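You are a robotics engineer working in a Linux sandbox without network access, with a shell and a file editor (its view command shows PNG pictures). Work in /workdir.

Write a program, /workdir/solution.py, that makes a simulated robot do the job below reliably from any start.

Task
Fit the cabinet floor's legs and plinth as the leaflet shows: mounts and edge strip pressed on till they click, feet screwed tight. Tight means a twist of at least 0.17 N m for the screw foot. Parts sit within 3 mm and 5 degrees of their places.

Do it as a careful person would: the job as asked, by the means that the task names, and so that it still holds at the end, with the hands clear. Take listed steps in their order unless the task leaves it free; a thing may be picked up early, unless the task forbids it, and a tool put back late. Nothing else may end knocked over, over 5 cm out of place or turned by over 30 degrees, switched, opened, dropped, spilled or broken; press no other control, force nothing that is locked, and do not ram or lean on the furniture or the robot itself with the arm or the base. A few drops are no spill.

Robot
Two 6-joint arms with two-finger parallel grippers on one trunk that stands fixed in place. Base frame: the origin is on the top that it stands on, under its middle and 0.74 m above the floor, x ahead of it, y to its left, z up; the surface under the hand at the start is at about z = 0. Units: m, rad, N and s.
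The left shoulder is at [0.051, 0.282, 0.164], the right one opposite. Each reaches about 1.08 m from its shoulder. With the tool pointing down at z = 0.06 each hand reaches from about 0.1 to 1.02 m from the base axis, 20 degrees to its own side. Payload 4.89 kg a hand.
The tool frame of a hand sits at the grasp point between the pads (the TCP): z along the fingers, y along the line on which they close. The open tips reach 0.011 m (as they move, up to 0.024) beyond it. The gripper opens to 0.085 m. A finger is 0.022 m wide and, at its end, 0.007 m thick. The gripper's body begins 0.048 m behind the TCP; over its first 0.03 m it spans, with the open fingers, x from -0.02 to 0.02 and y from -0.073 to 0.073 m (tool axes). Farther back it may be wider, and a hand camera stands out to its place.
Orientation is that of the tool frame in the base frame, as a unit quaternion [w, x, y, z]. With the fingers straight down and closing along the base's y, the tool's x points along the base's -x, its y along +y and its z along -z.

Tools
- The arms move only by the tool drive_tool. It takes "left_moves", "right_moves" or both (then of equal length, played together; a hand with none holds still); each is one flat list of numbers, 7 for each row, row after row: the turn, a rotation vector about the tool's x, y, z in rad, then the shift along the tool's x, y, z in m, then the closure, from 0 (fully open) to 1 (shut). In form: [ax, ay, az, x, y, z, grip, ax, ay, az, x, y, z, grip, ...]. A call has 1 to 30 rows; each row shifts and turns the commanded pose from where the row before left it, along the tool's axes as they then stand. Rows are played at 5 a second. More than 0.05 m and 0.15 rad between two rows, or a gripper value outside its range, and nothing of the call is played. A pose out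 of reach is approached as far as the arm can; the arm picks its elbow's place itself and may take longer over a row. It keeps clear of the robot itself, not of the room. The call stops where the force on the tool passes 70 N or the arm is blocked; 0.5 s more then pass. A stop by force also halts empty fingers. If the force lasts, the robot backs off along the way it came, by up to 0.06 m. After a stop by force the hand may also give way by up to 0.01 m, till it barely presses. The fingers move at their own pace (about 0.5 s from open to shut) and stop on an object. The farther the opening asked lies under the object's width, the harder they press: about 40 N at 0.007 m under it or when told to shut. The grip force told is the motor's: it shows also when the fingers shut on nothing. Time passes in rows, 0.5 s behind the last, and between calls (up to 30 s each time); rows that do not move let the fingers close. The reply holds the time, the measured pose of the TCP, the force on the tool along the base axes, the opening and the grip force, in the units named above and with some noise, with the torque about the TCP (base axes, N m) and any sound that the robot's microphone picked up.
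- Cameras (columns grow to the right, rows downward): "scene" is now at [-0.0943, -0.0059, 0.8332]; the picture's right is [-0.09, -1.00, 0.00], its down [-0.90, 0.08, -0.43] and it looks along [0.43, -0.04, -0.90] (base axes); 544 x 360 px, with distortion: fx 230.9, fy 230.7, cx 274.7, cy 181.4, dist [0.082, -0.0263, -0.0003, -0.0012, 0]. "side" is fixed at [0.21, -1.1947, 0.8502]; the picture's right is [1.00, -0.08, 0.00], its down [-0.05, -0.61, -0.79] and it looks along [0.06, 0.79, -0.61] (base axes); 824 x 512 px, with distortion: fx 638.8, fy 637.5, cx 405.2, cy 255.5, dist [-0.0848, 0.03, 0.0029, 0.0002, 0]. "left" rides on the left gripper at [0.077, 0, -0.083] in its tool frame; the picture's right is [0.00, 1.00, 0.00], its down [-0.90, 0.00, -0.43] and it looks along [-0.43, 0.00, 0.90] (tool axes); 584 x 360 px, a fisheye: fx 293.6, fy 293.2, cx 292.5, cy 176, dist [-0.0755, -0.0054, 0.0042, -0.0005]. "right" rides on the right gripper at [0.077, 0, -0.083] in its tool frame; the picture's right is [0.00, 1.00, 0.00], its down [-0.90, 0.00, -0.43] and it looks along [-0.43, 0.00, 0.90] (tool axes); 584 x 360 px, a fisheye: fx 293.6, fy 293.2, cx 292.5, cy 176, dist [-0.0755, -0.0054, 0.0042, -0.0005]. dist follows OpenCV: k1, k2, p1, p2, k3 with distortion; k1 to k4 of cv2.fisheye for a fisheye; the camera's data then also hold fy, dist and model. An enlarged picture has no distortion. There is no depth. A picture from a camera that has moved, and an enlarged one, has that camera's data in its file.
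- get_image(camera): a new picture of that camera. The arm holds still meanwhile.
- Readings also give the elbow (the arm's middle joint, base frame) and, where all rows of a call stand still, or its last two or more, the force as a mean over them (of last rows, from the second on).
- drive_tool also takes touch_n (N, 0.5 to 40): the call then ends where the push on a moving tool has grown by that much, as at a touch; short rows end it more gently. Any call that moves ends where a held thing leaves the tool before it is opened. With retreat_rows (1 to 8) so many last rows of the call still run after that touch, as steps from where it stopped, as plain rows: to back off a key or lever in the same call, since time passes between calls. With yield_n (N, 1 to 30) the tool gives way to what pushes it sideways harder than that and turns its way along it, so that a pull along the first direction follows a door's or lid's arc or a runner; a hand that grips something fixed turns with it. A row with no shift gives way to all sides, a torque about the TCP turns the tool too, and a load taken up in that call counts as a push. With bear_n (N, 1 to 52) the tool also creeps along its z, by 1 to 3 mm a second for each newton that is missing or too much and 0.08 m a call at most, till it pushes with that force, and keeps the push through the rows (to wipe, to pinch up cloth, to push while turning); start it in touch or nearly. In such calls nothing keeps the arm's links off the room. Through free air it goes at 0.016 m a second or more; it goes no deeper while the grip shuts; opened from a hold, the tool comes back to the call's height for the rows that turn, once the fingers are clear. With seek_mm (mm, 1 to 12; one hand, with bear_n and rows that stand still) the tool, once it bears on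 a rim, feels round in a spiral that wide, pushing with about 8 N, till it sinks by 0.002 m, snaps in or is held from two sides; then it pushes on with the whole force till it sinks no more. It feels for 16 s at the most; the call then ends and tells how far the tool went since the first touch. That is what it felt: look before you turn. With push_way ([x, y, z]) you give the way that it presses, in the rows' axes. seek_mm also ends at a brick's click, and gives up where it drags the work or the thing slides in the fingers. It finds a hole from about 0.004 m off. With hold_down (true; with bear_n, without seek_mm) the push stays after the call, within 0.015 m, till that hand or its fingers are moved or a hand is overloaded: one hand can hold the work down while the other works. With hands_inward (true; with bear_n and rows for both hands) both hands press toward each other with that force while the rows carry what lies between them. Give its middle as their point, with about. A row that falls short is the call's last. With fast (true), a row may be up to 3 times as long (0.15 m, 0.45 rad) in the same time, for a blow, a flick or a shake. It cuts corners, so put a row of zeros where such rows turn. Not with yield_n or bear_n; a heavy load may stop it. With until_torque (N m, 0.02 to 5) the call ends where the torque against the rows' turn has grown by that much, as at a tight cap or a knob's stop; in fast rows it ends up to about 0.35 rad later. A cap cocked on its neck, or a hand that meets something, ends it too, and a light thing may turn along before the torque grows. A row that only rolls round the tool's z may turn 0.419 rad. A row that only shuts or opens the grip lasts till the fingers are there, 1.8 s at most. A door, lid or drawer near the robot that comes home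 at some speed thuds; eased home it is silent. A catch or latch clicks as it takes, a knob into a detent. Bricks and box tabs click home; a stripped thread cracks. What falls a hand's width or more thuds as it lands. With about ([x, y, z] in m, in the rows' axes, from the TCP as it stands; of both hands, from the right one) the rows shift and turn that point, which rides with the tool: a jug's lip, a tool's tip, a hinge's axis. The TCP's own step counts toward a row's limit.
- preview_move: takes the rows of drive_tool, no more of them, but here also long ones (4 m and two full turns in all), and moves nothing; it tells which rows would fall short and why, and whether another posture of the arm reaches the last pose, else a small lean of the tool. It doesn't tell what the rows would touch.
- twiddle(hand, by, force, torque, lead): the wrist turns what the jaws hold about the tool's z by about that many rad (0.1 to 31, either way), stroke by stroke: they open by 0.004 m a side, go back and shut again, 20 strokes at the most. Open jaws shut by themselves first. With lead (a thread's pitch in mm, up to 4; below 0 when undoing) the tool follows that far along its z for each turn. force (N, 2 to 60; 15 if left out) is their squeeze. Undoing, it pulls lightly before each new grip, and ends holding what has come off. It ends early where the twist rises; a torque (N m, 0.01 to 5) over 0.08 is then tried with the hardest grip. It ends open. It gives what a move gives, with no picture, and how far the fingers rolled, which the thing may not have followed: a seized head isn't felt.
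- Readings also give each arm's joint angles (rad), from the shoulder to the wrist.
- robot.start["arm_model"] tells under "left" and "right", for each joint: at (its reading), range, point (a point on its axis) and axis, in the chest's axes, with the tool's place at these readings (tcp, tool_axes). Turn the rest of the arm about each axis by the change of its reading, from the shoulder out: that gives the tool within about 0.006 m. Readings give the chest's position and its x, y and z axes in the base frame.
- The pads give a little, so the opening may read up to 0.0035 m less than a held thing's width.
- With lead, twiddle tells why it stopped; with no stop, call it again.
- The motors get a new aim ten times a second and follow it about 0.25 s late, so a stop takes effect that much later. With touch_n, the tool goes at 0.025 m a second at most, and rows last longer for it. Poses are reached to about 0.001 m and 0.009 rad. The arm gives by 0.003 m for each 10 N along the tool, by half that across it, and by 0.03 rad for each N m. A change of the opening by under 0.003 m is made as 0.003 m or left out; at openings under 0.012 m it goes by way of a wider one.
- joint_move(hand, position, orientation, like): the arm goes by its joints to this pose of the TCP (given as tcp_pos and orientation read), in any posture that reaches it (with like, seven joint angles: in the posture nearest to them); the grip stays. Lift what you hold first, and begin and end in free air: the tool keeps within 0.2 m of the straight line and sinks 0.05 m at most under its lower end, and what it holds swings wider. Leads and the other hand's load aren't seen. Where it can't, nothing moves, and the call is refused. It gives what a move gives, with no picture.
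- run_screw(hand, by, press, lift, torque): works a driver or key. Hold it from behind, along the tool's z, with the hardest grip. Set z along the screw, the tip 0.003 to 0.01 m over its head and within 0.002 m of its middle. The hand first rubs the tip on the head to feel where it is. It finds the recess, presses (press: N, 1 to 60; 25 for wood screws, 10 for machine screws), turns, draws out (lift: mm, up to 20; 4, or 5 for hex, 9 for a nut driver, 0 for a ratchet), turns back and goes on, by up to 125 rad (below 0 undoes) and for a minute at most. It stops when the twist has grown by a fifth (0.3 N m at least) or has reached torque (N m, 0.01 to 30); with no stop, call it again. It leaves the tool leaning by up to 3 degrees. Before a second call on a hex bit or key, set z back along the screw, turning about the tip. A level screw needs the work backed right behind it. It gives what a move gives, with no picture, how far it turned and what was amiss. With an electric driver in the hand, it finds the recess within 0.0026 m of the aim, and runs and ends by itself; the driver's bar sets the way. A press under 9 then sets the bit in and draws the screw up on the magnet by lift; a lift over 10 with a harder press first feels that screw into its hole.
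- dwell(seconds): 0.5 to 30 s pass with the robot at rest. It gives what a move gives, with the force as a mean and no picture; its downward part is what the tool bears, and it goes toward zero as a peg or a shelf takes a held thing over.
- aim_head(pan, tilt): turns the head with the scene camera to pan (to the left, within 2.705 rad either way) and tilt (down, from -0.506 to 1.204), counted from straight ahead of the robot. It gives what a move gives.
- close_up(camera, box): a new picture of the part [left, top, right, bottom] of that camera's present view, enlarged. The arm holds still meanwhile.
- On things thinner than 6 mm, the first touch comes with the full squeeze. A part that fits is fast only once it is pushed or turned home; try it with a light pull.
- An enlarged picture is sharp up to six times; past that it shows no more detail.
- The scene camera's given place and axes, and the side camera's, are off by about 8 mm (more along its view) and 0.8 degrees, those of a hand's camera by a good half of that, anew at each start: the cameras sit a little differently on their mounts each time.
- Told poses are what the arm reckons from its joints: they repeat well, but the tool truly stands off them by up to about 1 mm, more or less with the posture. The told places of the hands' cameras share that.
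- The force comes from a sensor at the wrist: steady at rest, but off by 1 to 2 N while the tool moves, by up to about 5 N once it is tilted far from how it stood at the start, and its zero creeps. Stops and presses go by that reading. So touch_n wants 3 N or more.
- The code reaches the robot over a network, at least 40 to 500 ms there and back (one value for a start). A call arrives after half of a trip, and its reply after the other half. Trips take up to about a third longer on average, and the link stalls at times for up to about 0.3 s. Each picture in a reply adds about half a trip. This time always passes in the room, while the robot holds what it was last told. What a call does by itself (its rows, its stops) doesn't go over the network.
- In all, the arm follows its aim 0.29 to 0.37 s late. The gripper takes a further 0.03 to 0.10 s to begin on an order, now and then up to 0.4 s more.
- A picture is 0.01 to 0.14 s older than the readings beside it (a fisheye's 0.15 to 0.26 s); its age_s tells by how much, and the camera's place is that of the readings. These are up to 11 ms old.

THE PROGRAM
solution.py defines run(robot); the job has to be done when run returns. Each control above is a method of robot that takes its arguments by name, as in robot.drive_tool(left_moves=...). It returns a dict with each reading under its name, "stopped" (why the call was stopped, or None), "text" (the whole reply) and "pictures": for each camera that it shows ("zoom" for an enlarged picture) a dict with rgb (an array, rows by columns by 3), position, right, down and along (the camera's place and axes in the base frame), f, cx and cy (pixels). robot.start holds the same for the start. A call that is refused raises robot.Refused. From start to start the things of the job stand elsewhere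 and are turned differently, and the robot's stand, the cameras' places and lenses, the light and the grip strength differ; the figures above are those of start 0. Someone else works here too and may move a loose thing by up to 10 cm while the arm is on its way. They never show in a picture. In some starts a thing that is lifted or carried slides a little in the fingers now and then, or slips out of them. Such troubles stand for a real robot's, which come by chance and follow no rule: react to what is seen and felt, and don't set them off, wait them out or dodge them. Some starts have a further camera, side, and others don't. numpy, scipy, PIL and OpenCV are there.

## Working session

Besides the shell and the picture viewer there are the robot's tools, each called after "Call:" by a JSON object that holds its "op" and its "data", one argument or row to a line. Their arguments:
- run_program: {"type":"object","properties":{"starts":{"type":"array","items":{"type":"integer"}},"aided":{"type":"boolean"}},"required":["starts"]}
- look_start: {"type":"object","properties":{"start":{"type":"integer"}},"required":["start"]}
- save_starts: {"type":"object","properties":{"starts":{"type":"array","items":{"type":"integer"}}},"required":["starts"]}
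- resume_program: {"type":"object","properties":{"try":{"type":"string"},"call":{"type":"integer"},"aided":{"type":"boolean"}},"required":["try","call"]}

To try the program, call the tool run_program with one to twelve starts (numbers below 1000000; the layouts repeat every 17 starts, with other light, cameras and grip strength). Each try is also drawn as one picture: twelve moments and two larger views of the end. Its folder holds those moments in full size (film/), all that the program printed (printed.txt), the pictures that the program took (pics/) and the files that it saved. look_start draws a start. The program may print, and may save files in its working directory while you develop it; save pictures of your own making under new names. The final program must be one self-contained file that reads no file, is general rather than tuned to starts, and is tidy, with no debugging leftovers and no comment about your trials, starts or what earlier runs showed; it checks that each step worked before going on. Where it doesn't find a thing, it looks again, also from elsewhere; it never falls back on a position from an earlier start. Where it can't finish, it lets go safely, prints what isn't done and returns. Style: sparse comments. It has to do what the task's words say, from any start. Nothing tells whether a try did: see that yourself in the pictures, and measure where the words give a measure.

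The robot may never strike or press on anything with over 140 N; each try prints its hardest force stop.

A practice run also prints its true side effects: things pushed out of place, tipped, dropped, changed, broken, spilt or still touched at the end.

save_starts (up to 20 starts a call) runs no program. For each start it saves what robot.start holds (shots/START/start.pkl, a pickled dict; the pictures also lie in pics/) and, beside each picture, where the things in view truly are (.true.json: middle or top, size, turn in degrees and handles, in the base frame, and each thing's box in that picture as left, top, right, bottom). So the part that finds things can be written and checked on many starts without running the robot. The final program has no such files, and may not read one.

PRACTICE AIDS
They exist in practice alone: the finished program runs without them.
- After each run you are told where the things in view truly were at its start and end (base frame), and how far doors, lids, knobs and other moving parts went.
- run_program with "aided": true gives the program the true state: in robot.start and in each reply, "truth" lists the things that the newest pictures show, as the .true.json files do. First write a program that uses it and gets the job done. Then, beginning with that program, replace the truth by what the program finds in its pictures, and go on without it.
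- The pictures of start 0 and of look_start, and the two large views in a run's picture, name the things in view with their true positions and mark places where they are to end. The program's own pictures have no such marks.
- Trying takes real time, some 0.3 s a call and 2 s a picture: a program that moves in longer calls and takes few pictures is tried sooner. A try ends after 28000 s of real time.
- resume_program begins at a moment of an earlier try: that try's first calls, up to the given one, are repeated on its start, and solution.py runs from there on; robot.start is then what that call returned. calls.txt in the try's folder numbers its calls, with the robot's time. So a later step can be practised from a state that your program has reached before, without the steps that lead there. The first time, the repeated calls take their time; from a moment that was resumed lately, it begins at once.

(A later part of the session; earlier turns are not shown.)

```bash
cd /workdir && cat src/e_view.py src/f_fit.py src/g_find.py; cat tools/ed.py
```

```text
# ---------------------------------------------------------------- pictures

def above(value, level, soft):
    return np.clip(0.5 + (value - level) / (2 * soft), 0, 1)


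# Each rule takes brightness, redness and yellowness as log ratios, with the bare bench at zero.
COLOURS = {
    "bench": lambda l, a, b: above(-np.abs(a), -0.08, 0.02) * above(-np.abs(b), -0.1, 0.02),
    "dark": lambda l, a, b: above(-1.22 * np.exp(l) - a - b, -0.58, 0.08) * above(a - b, -0.12, 0.05),
    "grey": lambda l, a, b: above(-b - 0.05 * l, 0.1, 0.035) * above(a - b, -0.08, 0.04) * above(l, -1.2, 0.2),
    "pale": lambda l, a, b: np.maximum(COLOURS["grey"](l, a, b), 0.45 * above(-np.abs(a + 0.06), -0.08, 0.02)
                                       * above(-np.abs(b + 0.07), -0.08, 0.02) * above(l, -0.6, 0.1)),
    "white": lambda l, a, b: above(l, -0.12, 0.12) * above(-a - b, 0.15, 0.06),
    "red": lambda l, a, b: above(a, 0.22, 0.07) * above(a - b, 0.14, 0.04),
    "brown": lambda l, a, b: above(a - b, 0.07, 0.03) * above(a, -0.02, 0.03) * above(-a, -0.28 + 0.08 * l, 0.06),
    "wood": lambda l, a, b: above(l, -0.15, 0.15) * above(b, -0.2, 0.05),
    "blue": lambda l, a, b: above(-b, 0.42, 0.08),
    "light": lambda l, a, b: above(l, -1, 2),
    "warmth": lambda l, a, b: above(a + b + 0.2 * l, -0.3, 0.5),
}


class Eye:
    """How a hand's camera really sits, relative to where it is said to be, and the tone in which it shows the bench."""

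    def __init__(self):
        self.T, self.tone, self.casts = np.eye(4), np.array([5.24, 0.13, 0.23]), []

    def adapt(self, shades):
        """Tells which pixels are bare bench, the warmest large area in the first pictures, and takes their tone."""
        lit = shades[(shades[..., 0] > 4.4) & (shades[..., 0] + shades[..., 1] < 5.54)]
        if len(self.casts) < 7 and len(lit):
            warmth = lit[:, 1] + lit[:, 2]
            self.casts.append(np.median(lit[np.abs(warmth - np.quantile(warmth, 0.75, method="lower")) < 0.05], 0))
        cast = np.median(self.casts or [self.tone], 0)
        bench = (np.abs(shades - (5.1, cast[1], cast[2] + 0.03)) < (0.7, 0.09, 0.14)).all(2)
        if bench.mean() > 0.04:
            self.tone = np.median(shades[bench], 0)
        return bench


class View:
    """A picture with its camera's place and a map of each colour; the map "open" leaves out the robot's own body."""

    def __init__(self, picture, told, eye, robot):
        self.told, self.eye, self.robot = told, eye, robot
        self.focal = np.array([picture["f"], picture.get("fy", picture["f"])])
        self.centre = np.array([picture["cx"], picture["cy"]])
        self.bend = picture["dist"] if picture.get("model") == "fisheye" else None
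        rgb = cv2.GaussianBlur(np.asarray(picture["rgb"], np.float32), (0, 0), 0.7)
        r, g, b = cv2.split(np.log(rgb + 4))
        shades = np.dstack([g, r - g, g - b])
        bench = eye.adapt(shades[2::4, 2::4])
        light, red, yellow = cv2.split(shades - np.float32(eye.tone))
        spread = lambda m: cv2.GaussianBlur(np.float32(m), (0, 0), self.focal[0] / 28)
        light -= cv2.resize(spread(light[2::4, 2::4] * bench) / (spread(bench) + 0.02), g.shape[::-1])
        self.rgb = np.uint16(256 * rgb)
        self.maps = {name: np.uint8(255 * rule(light, red, yellow) + 0.5) for name, rule in COLOURS.items()}
        self.mask()

    @property
    def T(self):
        return self.told @ self.eye.T

    def project(self, pts):
        T = self.T
        c = (pts - T[:3, 3]) @ T[:3, :3]
        if self.bend is None:
            return c[..., :2] / np.maximum(c[..., 2:], 1e-3) * self.focal + self.centre
        r = np.hypot(c[..., 0], c[..., 1]) + 1e-12
        t = np.minimum(np.arctan2(r, c[..., 2]), 1.6)
        return c[..., :2] * (t * np.polyval([*self.bend[::-1], 1], t * t) / r)[..., None] * self.focal + self.centre

    def mask(self):
        mask = self.maps["open"] = np.zeros(self.rgb.shape[:2], np.uint8)
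        cv2.circle(mask, np.int32(self.centre), 2000 if self.bend is None else int(0.95 * self.focal[0]), 255, -1)
        mask[:2] = mask[-2:] = mask[:, :2] = mask[:, -2:] = 0
        for s in self.robot:
            beads = apply(s.T, np.outer(np.linspace(-1, 1, 1 + math.ceil(4 * s.half[2] / s.grow)), s.half))
            way = beads - self.T[:3, 3]
            far = np.linalg.norm(way, axis=1)
            for uv, d, ahead in zip(self.project(beads), far, way @ self.T[:3, 2]):
                if ahead > 0.2 * d and d > 1.2 * s.grow:
                    cv2.circle(mask, np.int32(uv.round()), int(self.focal[0] * math.asin(s.grow / d) + 4), 0, -1)

    def shows(self, name, uv):
        return sample(self.maps[name], uv) / np.float32(255)


def sample(image, uv):
    uv = np.asarray(uv, np.float32)
    out = cv2.remap(image, uv.reshape(len(uv), -1, 2), None, cv2.INTER_LINEAR)
    return out.reshape(uv.shape[:-1] + image.shape[2:])


RAY = 0.003 + 0.3 * np.linspace(0, 1, 36) ** 2.2


def hidden(pts, camera, solids, steps=RAY):
    """Whether a solid lies on the line of sight to each point."""
    if not len(pts) or not solids:
        return np.zeros(len(pts), bool)
    way = camera - pts
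    steps = np.minimum(steps, np.linalg.norm(way, axis=1, keepdims=True))
    return (gaps(solids, pts[:, None] + unit(way)[:, None] * steps[..., None], most=1e-4) < 0).any(1)


# ---------------------------------------------------------------- fitting a shape to the edges in pictures

def outline(thing, view, others):
    """The visible points of a thing's outline, with the outward way of each in the picture."""
    camera, e = view.T[:3, 3], thing.kind.edges
    facing = np.einsum("ijk,ik->ij", e[:, 1:3], apply(inv(thing.T), camera) - e[:, 0]) > 0
    e = e[facing[:, 0] != facing[:, 1]] @ thing.T[:3, :3].T
    pts = e[:, 0] + thing.T[:3, 3]
    if len(pts):
        uv = view.project(pts)
        keep = np.unique(np.floor(uv / 3) @ (1, 4096), return_index=True)[1]
        keep = keep[view.shows("open", uv[keep]) > 0.99]
        e, pts = e[keep], pts[keep]
    out = unit(np.cross(camera - pts, e[:, 4]))
    out *= np.sign((out * e[:, 3]).sum(1))[:, None]
    keep = ~hidden(pts, camera, others)
    if len(thing.kind.solids) > 1:
        keep &= ~hidden(pts + 0.0012 * out, camera, thing.solids(), np.arange(-0.06, 0.06, 0.003))
    pts, along, out = pts[keep], unit(e[keep, 4]), out[keep]
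    uv = view.project(pts)
    normal = unit((view.project(pts + 1e-4 * along) - uv)[:, ::-1] * (1, -1))
    return pts, normal * np.sign(((view.project(pts + 1e-4 * out) - uv) * normal).sum(1))[:, None]


def find_edges(view, pts, normal, colour, reach):
    """Offset, in pixels along each normal, of the best step out of the colour; NaN where there is none."""
    reach = np.clip(reach * view.focal[0] / np.linalg.norm(pts - view.T[:3, 3], axis=1, keepdims=True), 2.5, 30)
    s = np.arange(-int(reach.max()) - 4, int(reach.max()) + 5)
    uv = view.project(pts)[:, None] + normal[:, None] * s[:, None]
    step = np.linalg.norm(np.gradient(sample(view.rgb, uv) / np.float32(256), axis=1), axis=2)
    inside, clear = view.shows(colour, uv), view.shows("open", uv)
    before, after = (np.roll(inside, 2 * k, 1) + np.roll(inside, 3 * k, 1) for k in (1, -1))
    peak = (step >= np.roll(step, 1, 1)) & (step > np.roll(step, -1, 1)) & (np.abs(s) <= reach) & (clear > 0.99)
    score = peak * np.sqrt(step) * before / 2 * (1 - 0.35 * after) * np.exp(-0.7 * (s / reach) ** 2)
    i, j = np.arange(len(pts)), np.clip(score.argmax(1), 1, len(s) - 2)
    a, b, c = step[i, j - 1], step[i, j], step[i, j + 1]
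    return np.where((score[i, j] > 0.5) & (b > 2.5), s[j] + (a - c) / np.minimum(2 * (a - 2 * b + c), -1e-6), np.nan), reach[:, 0]


def fit(things, views, others, spread, reach=0.008, axes=np.eye(3), eyes=()):
    """Moves the things as one body onto their edges. spread is the doubt beforehand: three turns and three
    shifts in the given axes. Any eyes are calibrated as well. Returns, for each view, the points that were
    looked for and those that were found."""
    first = 6 + 6 * len(eyes)
    doubt = np.r_[spread, [0.01, 0.01, 0.01, 0.005, 0.005, 0.005] * len(eyes), [0.0004, 0.0004, 0.0004, 0.4] * len(views)]
    x, counts = np.zeros(len(doubt)), np.zeros((len(views), 2))
    for stage, span in enumerate(reach * np.array([1, 0.7, 0.4, 0.2, 0.1, 0.1])):
        rows, misses, scales, weights, owner = [], [], [], [], []
        pivot = things[0].centre()
        counts[:] = 0
        for k, view in enumerate(views):
            for thing in things:
                pts, normal = outline(thing, view, others + [s for t in things if t is not thing for s in t.solids()])
                if len(pts) < 3:
                    continue
                slope = np.column_stack([((view.project(pts + 1e-5 * d) - view.project(pts)) * normal).sum(1) * 1e5
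                                         for d in np.eye(3)])
                miss, pixels = find_edges(view, pts, normal, thing.kind.sides, span)
                J = np.zeros((len(pts), len(x)))
                J[:, :6] = np.hstack([np.cross(pts - pivot, slope) @ axes, slope @ axes])
                if view.eye in eyes:
                    R, at = view.T[:3, :3], 6 + 6 * eyes.index(view.eye)
                    J[:, at:at + 6] = -np.hstack([np.cross(pts - view.T[:3, 3], slope) @ R, slope @ R])
                J[:, first + 4 * k:][:, :4] = np.column_stack([slope, np.full(len(pts), thing is things[0])])
                ok = ~np.isnan(miss)
                counts[k, 0] += len(pts)
                rows.append(J[ok])
                misses.append((miss - J[:, first:] @ x[first:])[ok])
                scales.append(np.maximum(0.25 * pixels[ok], 0.6))
                weights.append(np.full(ok.sum(), 4 * min(1, 40 / len(pts))))
                owner.append(np.full(ok.sum(), k))
        if not rows:
            break
        J, miss, scale, weight, owner = map(np.concatenate, (rows, misses, scales, weights, owner))
        step = np.zeros(len(x))
        for _ in range(5):
            w = weight * (0.6 / scale) ** 2 / (1 + ((miss - J @ step) / scale) ** 2)
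            step = np.linalg.solve(J.T @ (J * w[:, None]) + np.diag(doubt ** -2), J.T @ (w * miss) - x / doubt ** 2)
        x += step
        counts[:, 1] = np.bincount(owner, np.abs(miss - J @ step) < 1.2, len(views))
        change = shift(*pivot) @ pose(rot(axes @ step[:3]), axes @ step[3:6]) @ shift(*-pivot)
        for thing in things:
            thing.T = change @ thing.T
        for eye, d in zip(eyes, step[6:first].reshape(-1, 6)):
            eye.T = eye.T @ pose(rot(d[:3]), d[3:])
    return counts


def support(counts):
    return counts[:, 1].sum() / (counts[:, 0].sum() + 5)


# ---------------------------------------------------------------- finding things by their silhouettes

def level_grid(centre, cell, half):
    x, y = np.meshgrid(*(np.arange(-n, n + 1) * cell for n in half))
    return np.add(centre, np.dstack([x, y, 0 * x]))


def find_bench(views):
    """The rectangle of the plane z = 0 that holds the most bench and the least of anything else."""
    grid = level_grid((0.35, 0, 0), 0.01, (65, 100)).reshape(-1, 3)
    seen = shown = 0
    for view in views:
        uv = view.project(grid)
        clear = view.shows("open", uv)
        seen, shown = seen + clear, shown + clear * view.shows("bench", uv)
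    votes, options = (shown - 0.35 * seen) / np.maximum(seen, 1), []
    for angle in np.radians(np.arange(-44, 46, 2)):
        cells = np.int32((grid @ rot(Z * angle))[:, :2] / 0.01 + 150.5)
        table = np.bincount(cells @ (300, 1), votes, 300 * 300).reshape(300, 300)
        spans = [(0, 300), (120, 180)]
        for axis in 0, 1, 0, 1:
            total = np.r_[0, np.cumsum(np.moveaxis(table, axis, 0)[:, slice(*spans[1 - axis])].sum(1))]
            end = (total - np.minimum.accumulate(total)).argmax()
            spans[axis] = end - total[end::-1].argmin(), end
        options.append((table[slice(*spans[0]), slice(*spans[1])].sum(), angle, (np.array(spans) - 150.5) * 0.01))
    _, angle, (x, y) = max(options, key=lambda o: o[0])
    return box(x + (0.01, -0.01), y + (0.01, -0.01), 1).at(spin(angle))


def stands_out(kind, panel, view, uv):
    """Tells a grey thing from the white panel under it: the strip is warmer in tone, a foot is colder."""
    top = view.project(apply(panel.T, level_grid((0, 0, 0), 0.01, (14, 9))))
    tones = view.shows("warmth", top)[view.shows("white", top) * view.shows("open", top) > 0.9]
    lead = view.shows("warmth", uv) - np.median(tones) if len(tones) else 0
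    return above(lead, 0.045, 0.025) if kind is STRIP else above(-lead, 0.07, 0.03)


class Layers:
    """What the views show of one colour, laid on a level grid through the height of a kind of thing."""

    def __init__(self, kind, views, bench, known, centre, span):
        self.kind, self.cell = kind, min(0.001 + kind.radius / 50, 0.006) * (2 if np.max(span) > 0.3 else 1)
        self.centre = np.array([*centre[:2], apply(kind.rests[0], kind.middle)[2]])
        self.half, self.span = int((1.4 * kind.radius + 0.012) / self.cell), np.int32(np.broadcast_to(span, 2) / self.cell)
        grid = level_grid(self.centre, self.cell, self.span + self.half)
        panel = [t for t in known if t.kind is PANEL and kind in PARTS]
        known = [t for t in known if t.kind is not BLOCK and t not in panel]
        known += [Thing(RIM, t.T) for t in panel if kind.colour in ("brown", "grey")]
        self.layers = []
        for view in views:
            camera, uv = view.T[:3, 3], view.project(grid)
            far, height = np.linalg.norm(grid - camera, axis=2), camera[2] - self.centre[2]
            weight = view.shows("open", uv) * above(height / far, 0.5, 0.1) * 0.4 / far
            if height > self.centre[2] + 0.05 and weight.max() > 0.1:
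                weight *= bench.distance(camera + (grid - camera) * camera[2] / height) < 0
                for things, grow in (known, 0.002), ([t for t in known if t.kind in (LEAFLET, CARTON)], 0.015):
                    weight *= cv2.dilate(self.shadow(things, camera, far.shape), None, iterations=math.ceil(grow / self.cell)) == 0
                shown = view.shows(kind.colour, uv)
                if panel and kind.colour == "grey":
                    shown *= np.where(self.shadow(panel, camera, far.shape), stands_out(kind, panel[0], view, uv), 1)
                self.layers.append((camera, np.float32(weight), np.float32(weight * shown)))
        self.layers = sorted(self.layers, key=lambda layer: -layer[1].sum())[:4 if np.max(span) < 0.3 else None]

    def shadow(self, things, camera, shape):
        mask = np.zeros(shape, np.uint8)
        for thing in things:
            for pts in thing.kind.corners:
                p = apply(thing.T, pts) - camera
                p = camera + p * ((self.centre[2] - camera[2]) / np.minimum(p[:, 2:], -0.03))
                p = (p - self.centre)[:, :2] / self.cell + (shape[1] // 2, shape[0] // 2)
                cv2.fillConvexPoly(mask, cv2.convexHull(np.int32(p * 16)), 1, cv2.LINE_8, 4)
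        return mask

    def merge(self):
        weight, shown = (sum(layer[k] for layer in self.layers) for k in (1, 2))
        seen = np.minimum(weight / 0.5, 1)
        self.layers = [(self.centre + 100 * Z, seen, seen * (shown / (weight + 1e-6)) ** 2)]

    def overlap(self, T):
        """For each shift of the pose over the grid, how well the silhouettes cover the colour, from 0 to 1."""
        thing, size = Thing(self.kind, moved(T, self.centre * (1, 1, 0))), 2 * self.half + 1
        both = either = least = 0
        for camera, weight, shown in self.layers:
            mask = np.float32(self.shadow([thing], camera, (size, size)))
            rim = cv2.dilate(mask, None, iterations=int((0.008 + self.kind.radius / 20) / self.cell))
            mask = (mask + cv2.erode(mask, None)) / 2
            both = both + cv2.matchTemplate(shown, mask, cv2.TM_CCORR)
            either = either + cv2.matchTemplate(weight, mask, cv2.TM_CCORR) + cv2.matchTemplate(shown, rim - mask, cv2.TM_CCORR)
            least += 0.6 * mask.sum() / len(self.layers)
        return both / np.maximum(either, least + 1)

    def best(self, poses):
        """The score and pose of the best match among the poses and all their shifts."""
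        scores = np.array([self.overlap(T) for T in poses])
        return self.pick(poses, scores)[:2]

    def slide(self, T):
        """The pose, moved along the thing's length to where it covers the most of the colour."""
        reach, length = int(0.35 / self.cell), round(2 * self.kind.radius / self.cell)
        pts = apply(T, self.kind.middle + np.outer(np.arange(-reach, reach + 1) * self.cell, X))
        cells = (pts - self.centre)[:, :2] / self.cell + self.span + self.half
        votes = sum(sample(shown - 0.5 * weight, cells) for _, weight, shown in self.layers)
        cover = np.convolve(votes, np.ones(length), "same")
        return T @ shift(self.cell * (np.flatnonzero(cover > cover.max() - 0.5).mean() - reach - (1 - length % 2) / 2))

    def pick(self, poses, scores):
        k, row, col = np.unravel_index(scores.argmax(), scores.shape)
        x, y = self.centre[:2] + ((col, row) - self.span) * self.cell
        return scores.max(), moved(poses[k], (x, y, 0)), row, col


def turned(kind, rest, arc):
    """The rest at headings so close that the thing's ends move by arc from one to the next."""
    period = kind.period if abs(rest[2, 2]) > 0.999 else 2 * math.pi
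    n = max(1, round(period * kind.radius / arc))
    return [spin(period * k / n) @ rest for k in range(n)]


def spots(kind, views, bench, known, count):
    """Likely poses of a kind of thing anywhere on the bench, the best first."""
    layers = Layers(kind, views, bench, known, (0.36, 0), (0.46, 0.8))
    if not layers.layers:
        return []
    layers.merge()
    poses = turned(kind, kind.rests[0], 0.04 if kind.radius < 0.1 or kind is LEAFLET else 0.012)
    scores, out = np.array([layers.overlap(T) for T in poses]), []
    while len(out) < count + 6:
        score, T, row, col = layers.pick(poses, scores)
        if score < 0.12:
            break
        out.append(T)
        n = int(min(1.1 * kind.radius, 0.1) / layers.cell)
        scores[:, max(0, row - n):row + n, max(0, col - n):col + n] = 0
    return out


def ranked(trials):
    return sorted(trials, key=lambda trial: -trial[0])


def facing_views(thing, views, most=5):
    ways = [view.T[:3, 3] - thing.centre() for view in views]
    near = sorted(range(len(views)), key=lambda k: np.linalg.norm(ways[k]))
    return [views[k] for k in near if unit(ways[k])[2] > 0.4][:most + 3]


def hollowness(T, views):
    """By how much more than a closed face the middle of a strip's underside is darker than both its rims."""
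    pts, contrasts = apply(T, level_grid((0, 0, 0), 0.0074, (19, 1))), []
    for view in views:
        uv, way = view.project(pts), view.T[:3, 3] - pts[1]
        shown = (view.shows("open", uv).min(0) > 0.99) & (way @ T[:3, 2] < -1.1 * (way * way).sum(1) - 0.02)
        shade = 4 * view.shows("light", uv)[:, shown]
        contrasts += list(np.minimum(shade[0], shade[2]) - shade[1])
    return np.median(contrasts) - 0.07 - 0.13 * abs(T[2, 2]) if len(contrasts) > 8 else 0


def open_side(T, views):
    """The strip's pose or the same turned over, whichever has its channel where the views show it."""
    return max(T, T @ pose(tipped(180), (0, 0, 0.015)), key=lambda T: hollowness(T, views))


def refine(thing, views, bench, known):
    """The thing as fitted to the views, with a score from 0 to 1; it keeps its tilt unless it clearly lies askew."""
    kind, fits, axes = thing.kind, [], rot(Z * yaw_of(thing.T))
    level = kind is PANEL or kind is BOARD and thing.T[2, 2] > 0.99
    for tilt, lift in [(0.008, 0.0008), (0.15, 0.004)][:1 if level else 2]:
        seen = Thing(kind, thing.T)
        seen.views = views
        spread = [0.008 if kind is STRIP else tilt, tilt, 0.2, 0.005, 0.005, lift]
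        counts = fit([seen], views, [s for t in known for s in t.solids()], spread, 0.006, axes)
        layers = Layers(kind, views, bench, known, seen.centre(), 0)
        if counts.any() and layers.layers:
            seen.score = 0.6 * layers.best([moved(seen.T, seen.centre() * (-1, -1, 0))])[0] + 0.4 * support(counts)
            seen.score += 25 * min(seen.bottom() + 0.003, 0) * (kind is not PANEL)
            seen.backing = support(counts[:1])
        if kind is STRIP:
            seen.T = open_side(seen.T, views)
            seen.score += 0.3 * min(hollowness(seen.T, views), 0.15)
        fits.append(seen)
        if seen.score > 0.85:
            break
    return max(fits, key=lambda t: t.score + 0.04 * (t is fits[0]))


def propped(kind, T):
    """Poses near a given one in which a mount or a long thing might lean or lie on other things."""
    R = T[:3, :3]
    if kind is MOUNT:
        level = unit(np.cross(Z, R[:, 2]) + 1e-3 * X)
        turns = [rot(Z * yaw) @ rot(level * tip) @ R @ rot(Z * roll)
                 for yaw in (-0.25, 0, 0.25) for tip in (-0.25, 0, 0.25) for roll in np.arange(8) * math.pi / 8]
        return [kind.resting(R @ rot(Z * math.pi * (R[2, 1] < 0)), lift) for R in turns for lift in (0, 0.006)]
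    level = unit(np.cross(Z, R[:, 0]))
    turns = [rot(Z * yaw) @ rot(level * tip) @ R @ rot(X * roll) for yaw in (-0.04, 0, 0.04)
             for tip in (-0.3, -0.16, -0.07, 0, 0.07, 0.16, 0.3) for roll in (-0.25, 0, 0.25)]
    return [kind.resting(R, lift) for R in turns for lift in (0, 0.021, 0.111)]


def prop_up(thing, views, bench, known):
    """The thing, or one that leans or lies on something if that explains the pictures better."""
    kind, things = thing.kind, [thing]
    layers = Layers(kind, views, bench, known, thing.centre(), 0.008 if kind is MOUNT else 0.12)
    if thing.score < 0.82 and layers.layers:
        for _, T in ranked(layers.best([T]) for T in propped(kind, thing.T))[:4]:
            things.append(refine(Thing(kind, T), facing_views(Thing(kind, T), views), bench, known))
    return max(things, key=lambda t: t.score)


def identify(kind, views, bench, known, T, fallen=False):
    """The thing that best explains the pictures near a likely pose; a long one may have fallen over if so told."""
    look = lambda T, span: Layers(kind, views, bench, known, apply(T, kind.middle), span)

    def fitted(score, T):
        thing = Thing(kind, T, score)
        return thing if score < 0.3 or kind in (LEAFLET, CARTON) else refine(thing, facing_views(thing, views), bench, known)

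    def aligned(rest, T, layers):
        for step in (0.15, 0.05, 0.02) if kind is LEAFLET else (0.04, 0.015):
            ends = (0, math.pi) if step > 0.1 else (0,)
            score, T = layers.best([spin(yaw_of(T) + k * step + end) @ rest for k in range(-3, 4) for end in ends])
            T = layers.slide(T) if kind is STRIP else T
            layers = look(T, 0.03)
        return score, T

    layers = look(T, 0.012 + kind.radius * (0.5 if kind is STRIP or fallen and kind is BOARD else 0.2))
    if not layers.layers:
        return Thing(kind, T)
    if kind.radius < 0.05:
        below = [t.T[2, 3] + t.kind.corners[0][:, 2].max() for t in known if t.kind in (PANEL, BLOCK)
                 and t.solids()[0].distance(layers.centre * (1, 1, 0) + 0.01 * Z) < 0]
        rests = kind.rests + [moved(rest, Z * level) for level in below[:1] for rest in kind.rests[:5]]
        trials = ranked(layers.best(turned(kind, rest, 0.012)) for rest in rests)
        things = [fitted(*trial) for trial in trials[:3] if trial[0] > trials[0][0] - 0.12]
    else:
        things = [fitted(*aligned(kind.rests[0], T, layers))]
        if fallen and things[0].score < 0.88:
            things += [fitted(*trial) for trial in ranked(aligned(rest, T, layers) for rest in kind.rests[1:])[:2]]
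    best = max(things, key=lambda t: t.score + 0.015 * (kind in LONG and t is things[0]))
    return prop_up(best, views, bench, known) if kind is MOUNT and best.score > 0.5 else best


def find(kind, views, bench, known, count, fallen=False):
    """Up to count things of a kind that are not among the known ones."""
    found = []
    for T in spots(kind, views, bench, known, count):
        sure = [t for t in found if t.score > 0.76]
        if len(sure) >= count:
            break
        thing = identify(kind, views, bench, known + sure, T, fallen)
        rivals = [t for t in found if np.linalg.norm(thing.centre() - t.centre()) < min(0.8 * kind.radius, 0.1)]
        if thing.score > max([0.3] + [t.score for t in rivals]):
            found = [t for t in found if t not in rivals] + [thing]
    found = sorted(found, key=lambda t: -t.score)[:count + 1]
    return [prop_up(t, views, bench, known) for t in found[:1]] + found[1:] if fallen and kind in LONG else found


def find_blocks(views, bench, known):
    """The wooden blocks, which have the bench's colour and are told by the pattern of their holes."""
    cell, seen, dark = 0.003, 0.2, 0
    grid, patch = level_grid((0.36, 0, 0.024), cell, (150, 270)), level_grid((0, 0, 0), cell, (28, 28))
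    for view in views:
        uv, way = view.project(grid), grid - view.T[:3, 3]
        weight = view.shows("open", uv) * above(-unit(way)[..., 2], 0.7, 0.1)
        dent = cv2.morphologyEx(4 * view.shows("light", uv), cv2.MORPH_BLACKHAT, np.ones((13, 13)))
        seen, dark = seen + weight, dark + weight * above(dent, 0.2, 0.15)
    poses, holes = turned(BLOCK, np.eye(4), 0.006), [cylinder(r, 1, x, y) for x, y, r in SOCKETS]
    scores, best, found = np.full(dark.shape, -1.0), np.zeros(dark.shape, int), []
    for k, T in enumerate(poses):
        inner = np.float32(above(-gaps(holes, patch @ T[:3, :3]), 0, cell / 2))
        rim = cv2.dilate(inner, None, iterations=3) - inner
        match = cv2.filter2D(np.float32(dark / seen), -1, inner / inner.sum() - rim / rim.sum())
        best[match > scores], scores = k, np.maximum(scores, match)
    scores *= bench.distance(grid) < -0.05
    blockers, spread = [s for t in known for s in t.solids()], (0.002, 0.002, 0.06, 0.005, 0.005, 0.0002)
    for _ in range(BLOCK.count + 3):
        row, col = np.unravel_index(scores.argmax(), scores.shape)
        block = Thing(BLOCK, moved(poses[best[row, col]], grid[row, col] * (1, 1, 0)))
        block.score = support(fit([block], facing_views(block, views), blockers, spread, 0.005))
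        scores *= np.linalg.norm(grid - grid[row, col], axis=2) > (0.14 if block.score > 0.5 else 0.03)
        found.append(block)
    return [t for t in sorted(found, key=lambda t: -t.score)[:BLOCK.count] if t.score > 0.5]
def sub(f, a, b, n=1):
    f = '/workdir/' + f
    s = open(f).read(); assert s.count(a) >= 1, (f, a); open(f, 'w').write(s.replace(a, b, n))
def swap(f, name, new, indent='    '):
    """replace a whole def by new text"""
    indent = " " * indent if isinstance(indent, int) else indent; import re
    f = '/workdir/' + f; s = open(f).read()
    m = re.search(r'^%sdef %s\(.*?(?=^\n*(?:%s\S|\S)(?<!\)))' % (indent, name, indent), s, re.S | re.M)
    lines = s.split('\n'); i = next(k for k, l in enumerate(lines) if l.startswith('%sdef %s(' % (indent, name)))
    j = i + 1
    while j < len(lines) and (not lines[j].strip() or lines[j].startswith(indent + ' ')): j += 1
    while not lines[j - 1].strip(): j -= 1
    if not new.strip(): j += 1
    open(f, 'w').write('\n'.join(lines[:i] + (new.strip('\n').split('\n') if new.strip() else []) + lines[j:]))
```

```bash
cd /workdir && cp -r src /tmp/src_048 && awk 'length>120 {print FILENAME":"FNR": "length}' src/*.py | wc -l; python - <<'E'
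import re,glob
src=''.join(open(f).read() for f in sorted(glob.glob('src/*.py')))
names=set(re.findall(r'^\s*def (\w+)',src,re.M))|set(re.findall(r'^([A-Z_]+)\b',src,re.M))|set(re.findall(r'self\.(\w+)\s*(?:,|=)',src))
for n in sorted(names):
    if len(re.findall(r'\b'+n+r'\b',src))<2: print('unused',n)
E
python -m pyflakes --version 2>&1 | head -1; grep -n '.\{121,\}' src/*.py | cut -d: -f1,2 | tr '\n' ' '
```

```text
20
unused flat_pose
python3.13: No module named pyflakes
src/c_arm.py:175 src/f_fit.py:39 src/f_fit.py:47 src/g_find.py:46 src/g_find.py:59 src/g_find.py:90 src/g_find.py:218 src/h_robot.py:140 src/h_robot.py:141 src/h_robot.py:220 src/h_robot.py:225 src/i_survey.py:85 src/i_survey.py:113 src/j_plan.py:61 src/j_plan.py:69 src/j_plan.py:120 src/j_plan.py:128 src/j_plan.py:134 src/j_plan.py:158 src/l_job.py:418 
```

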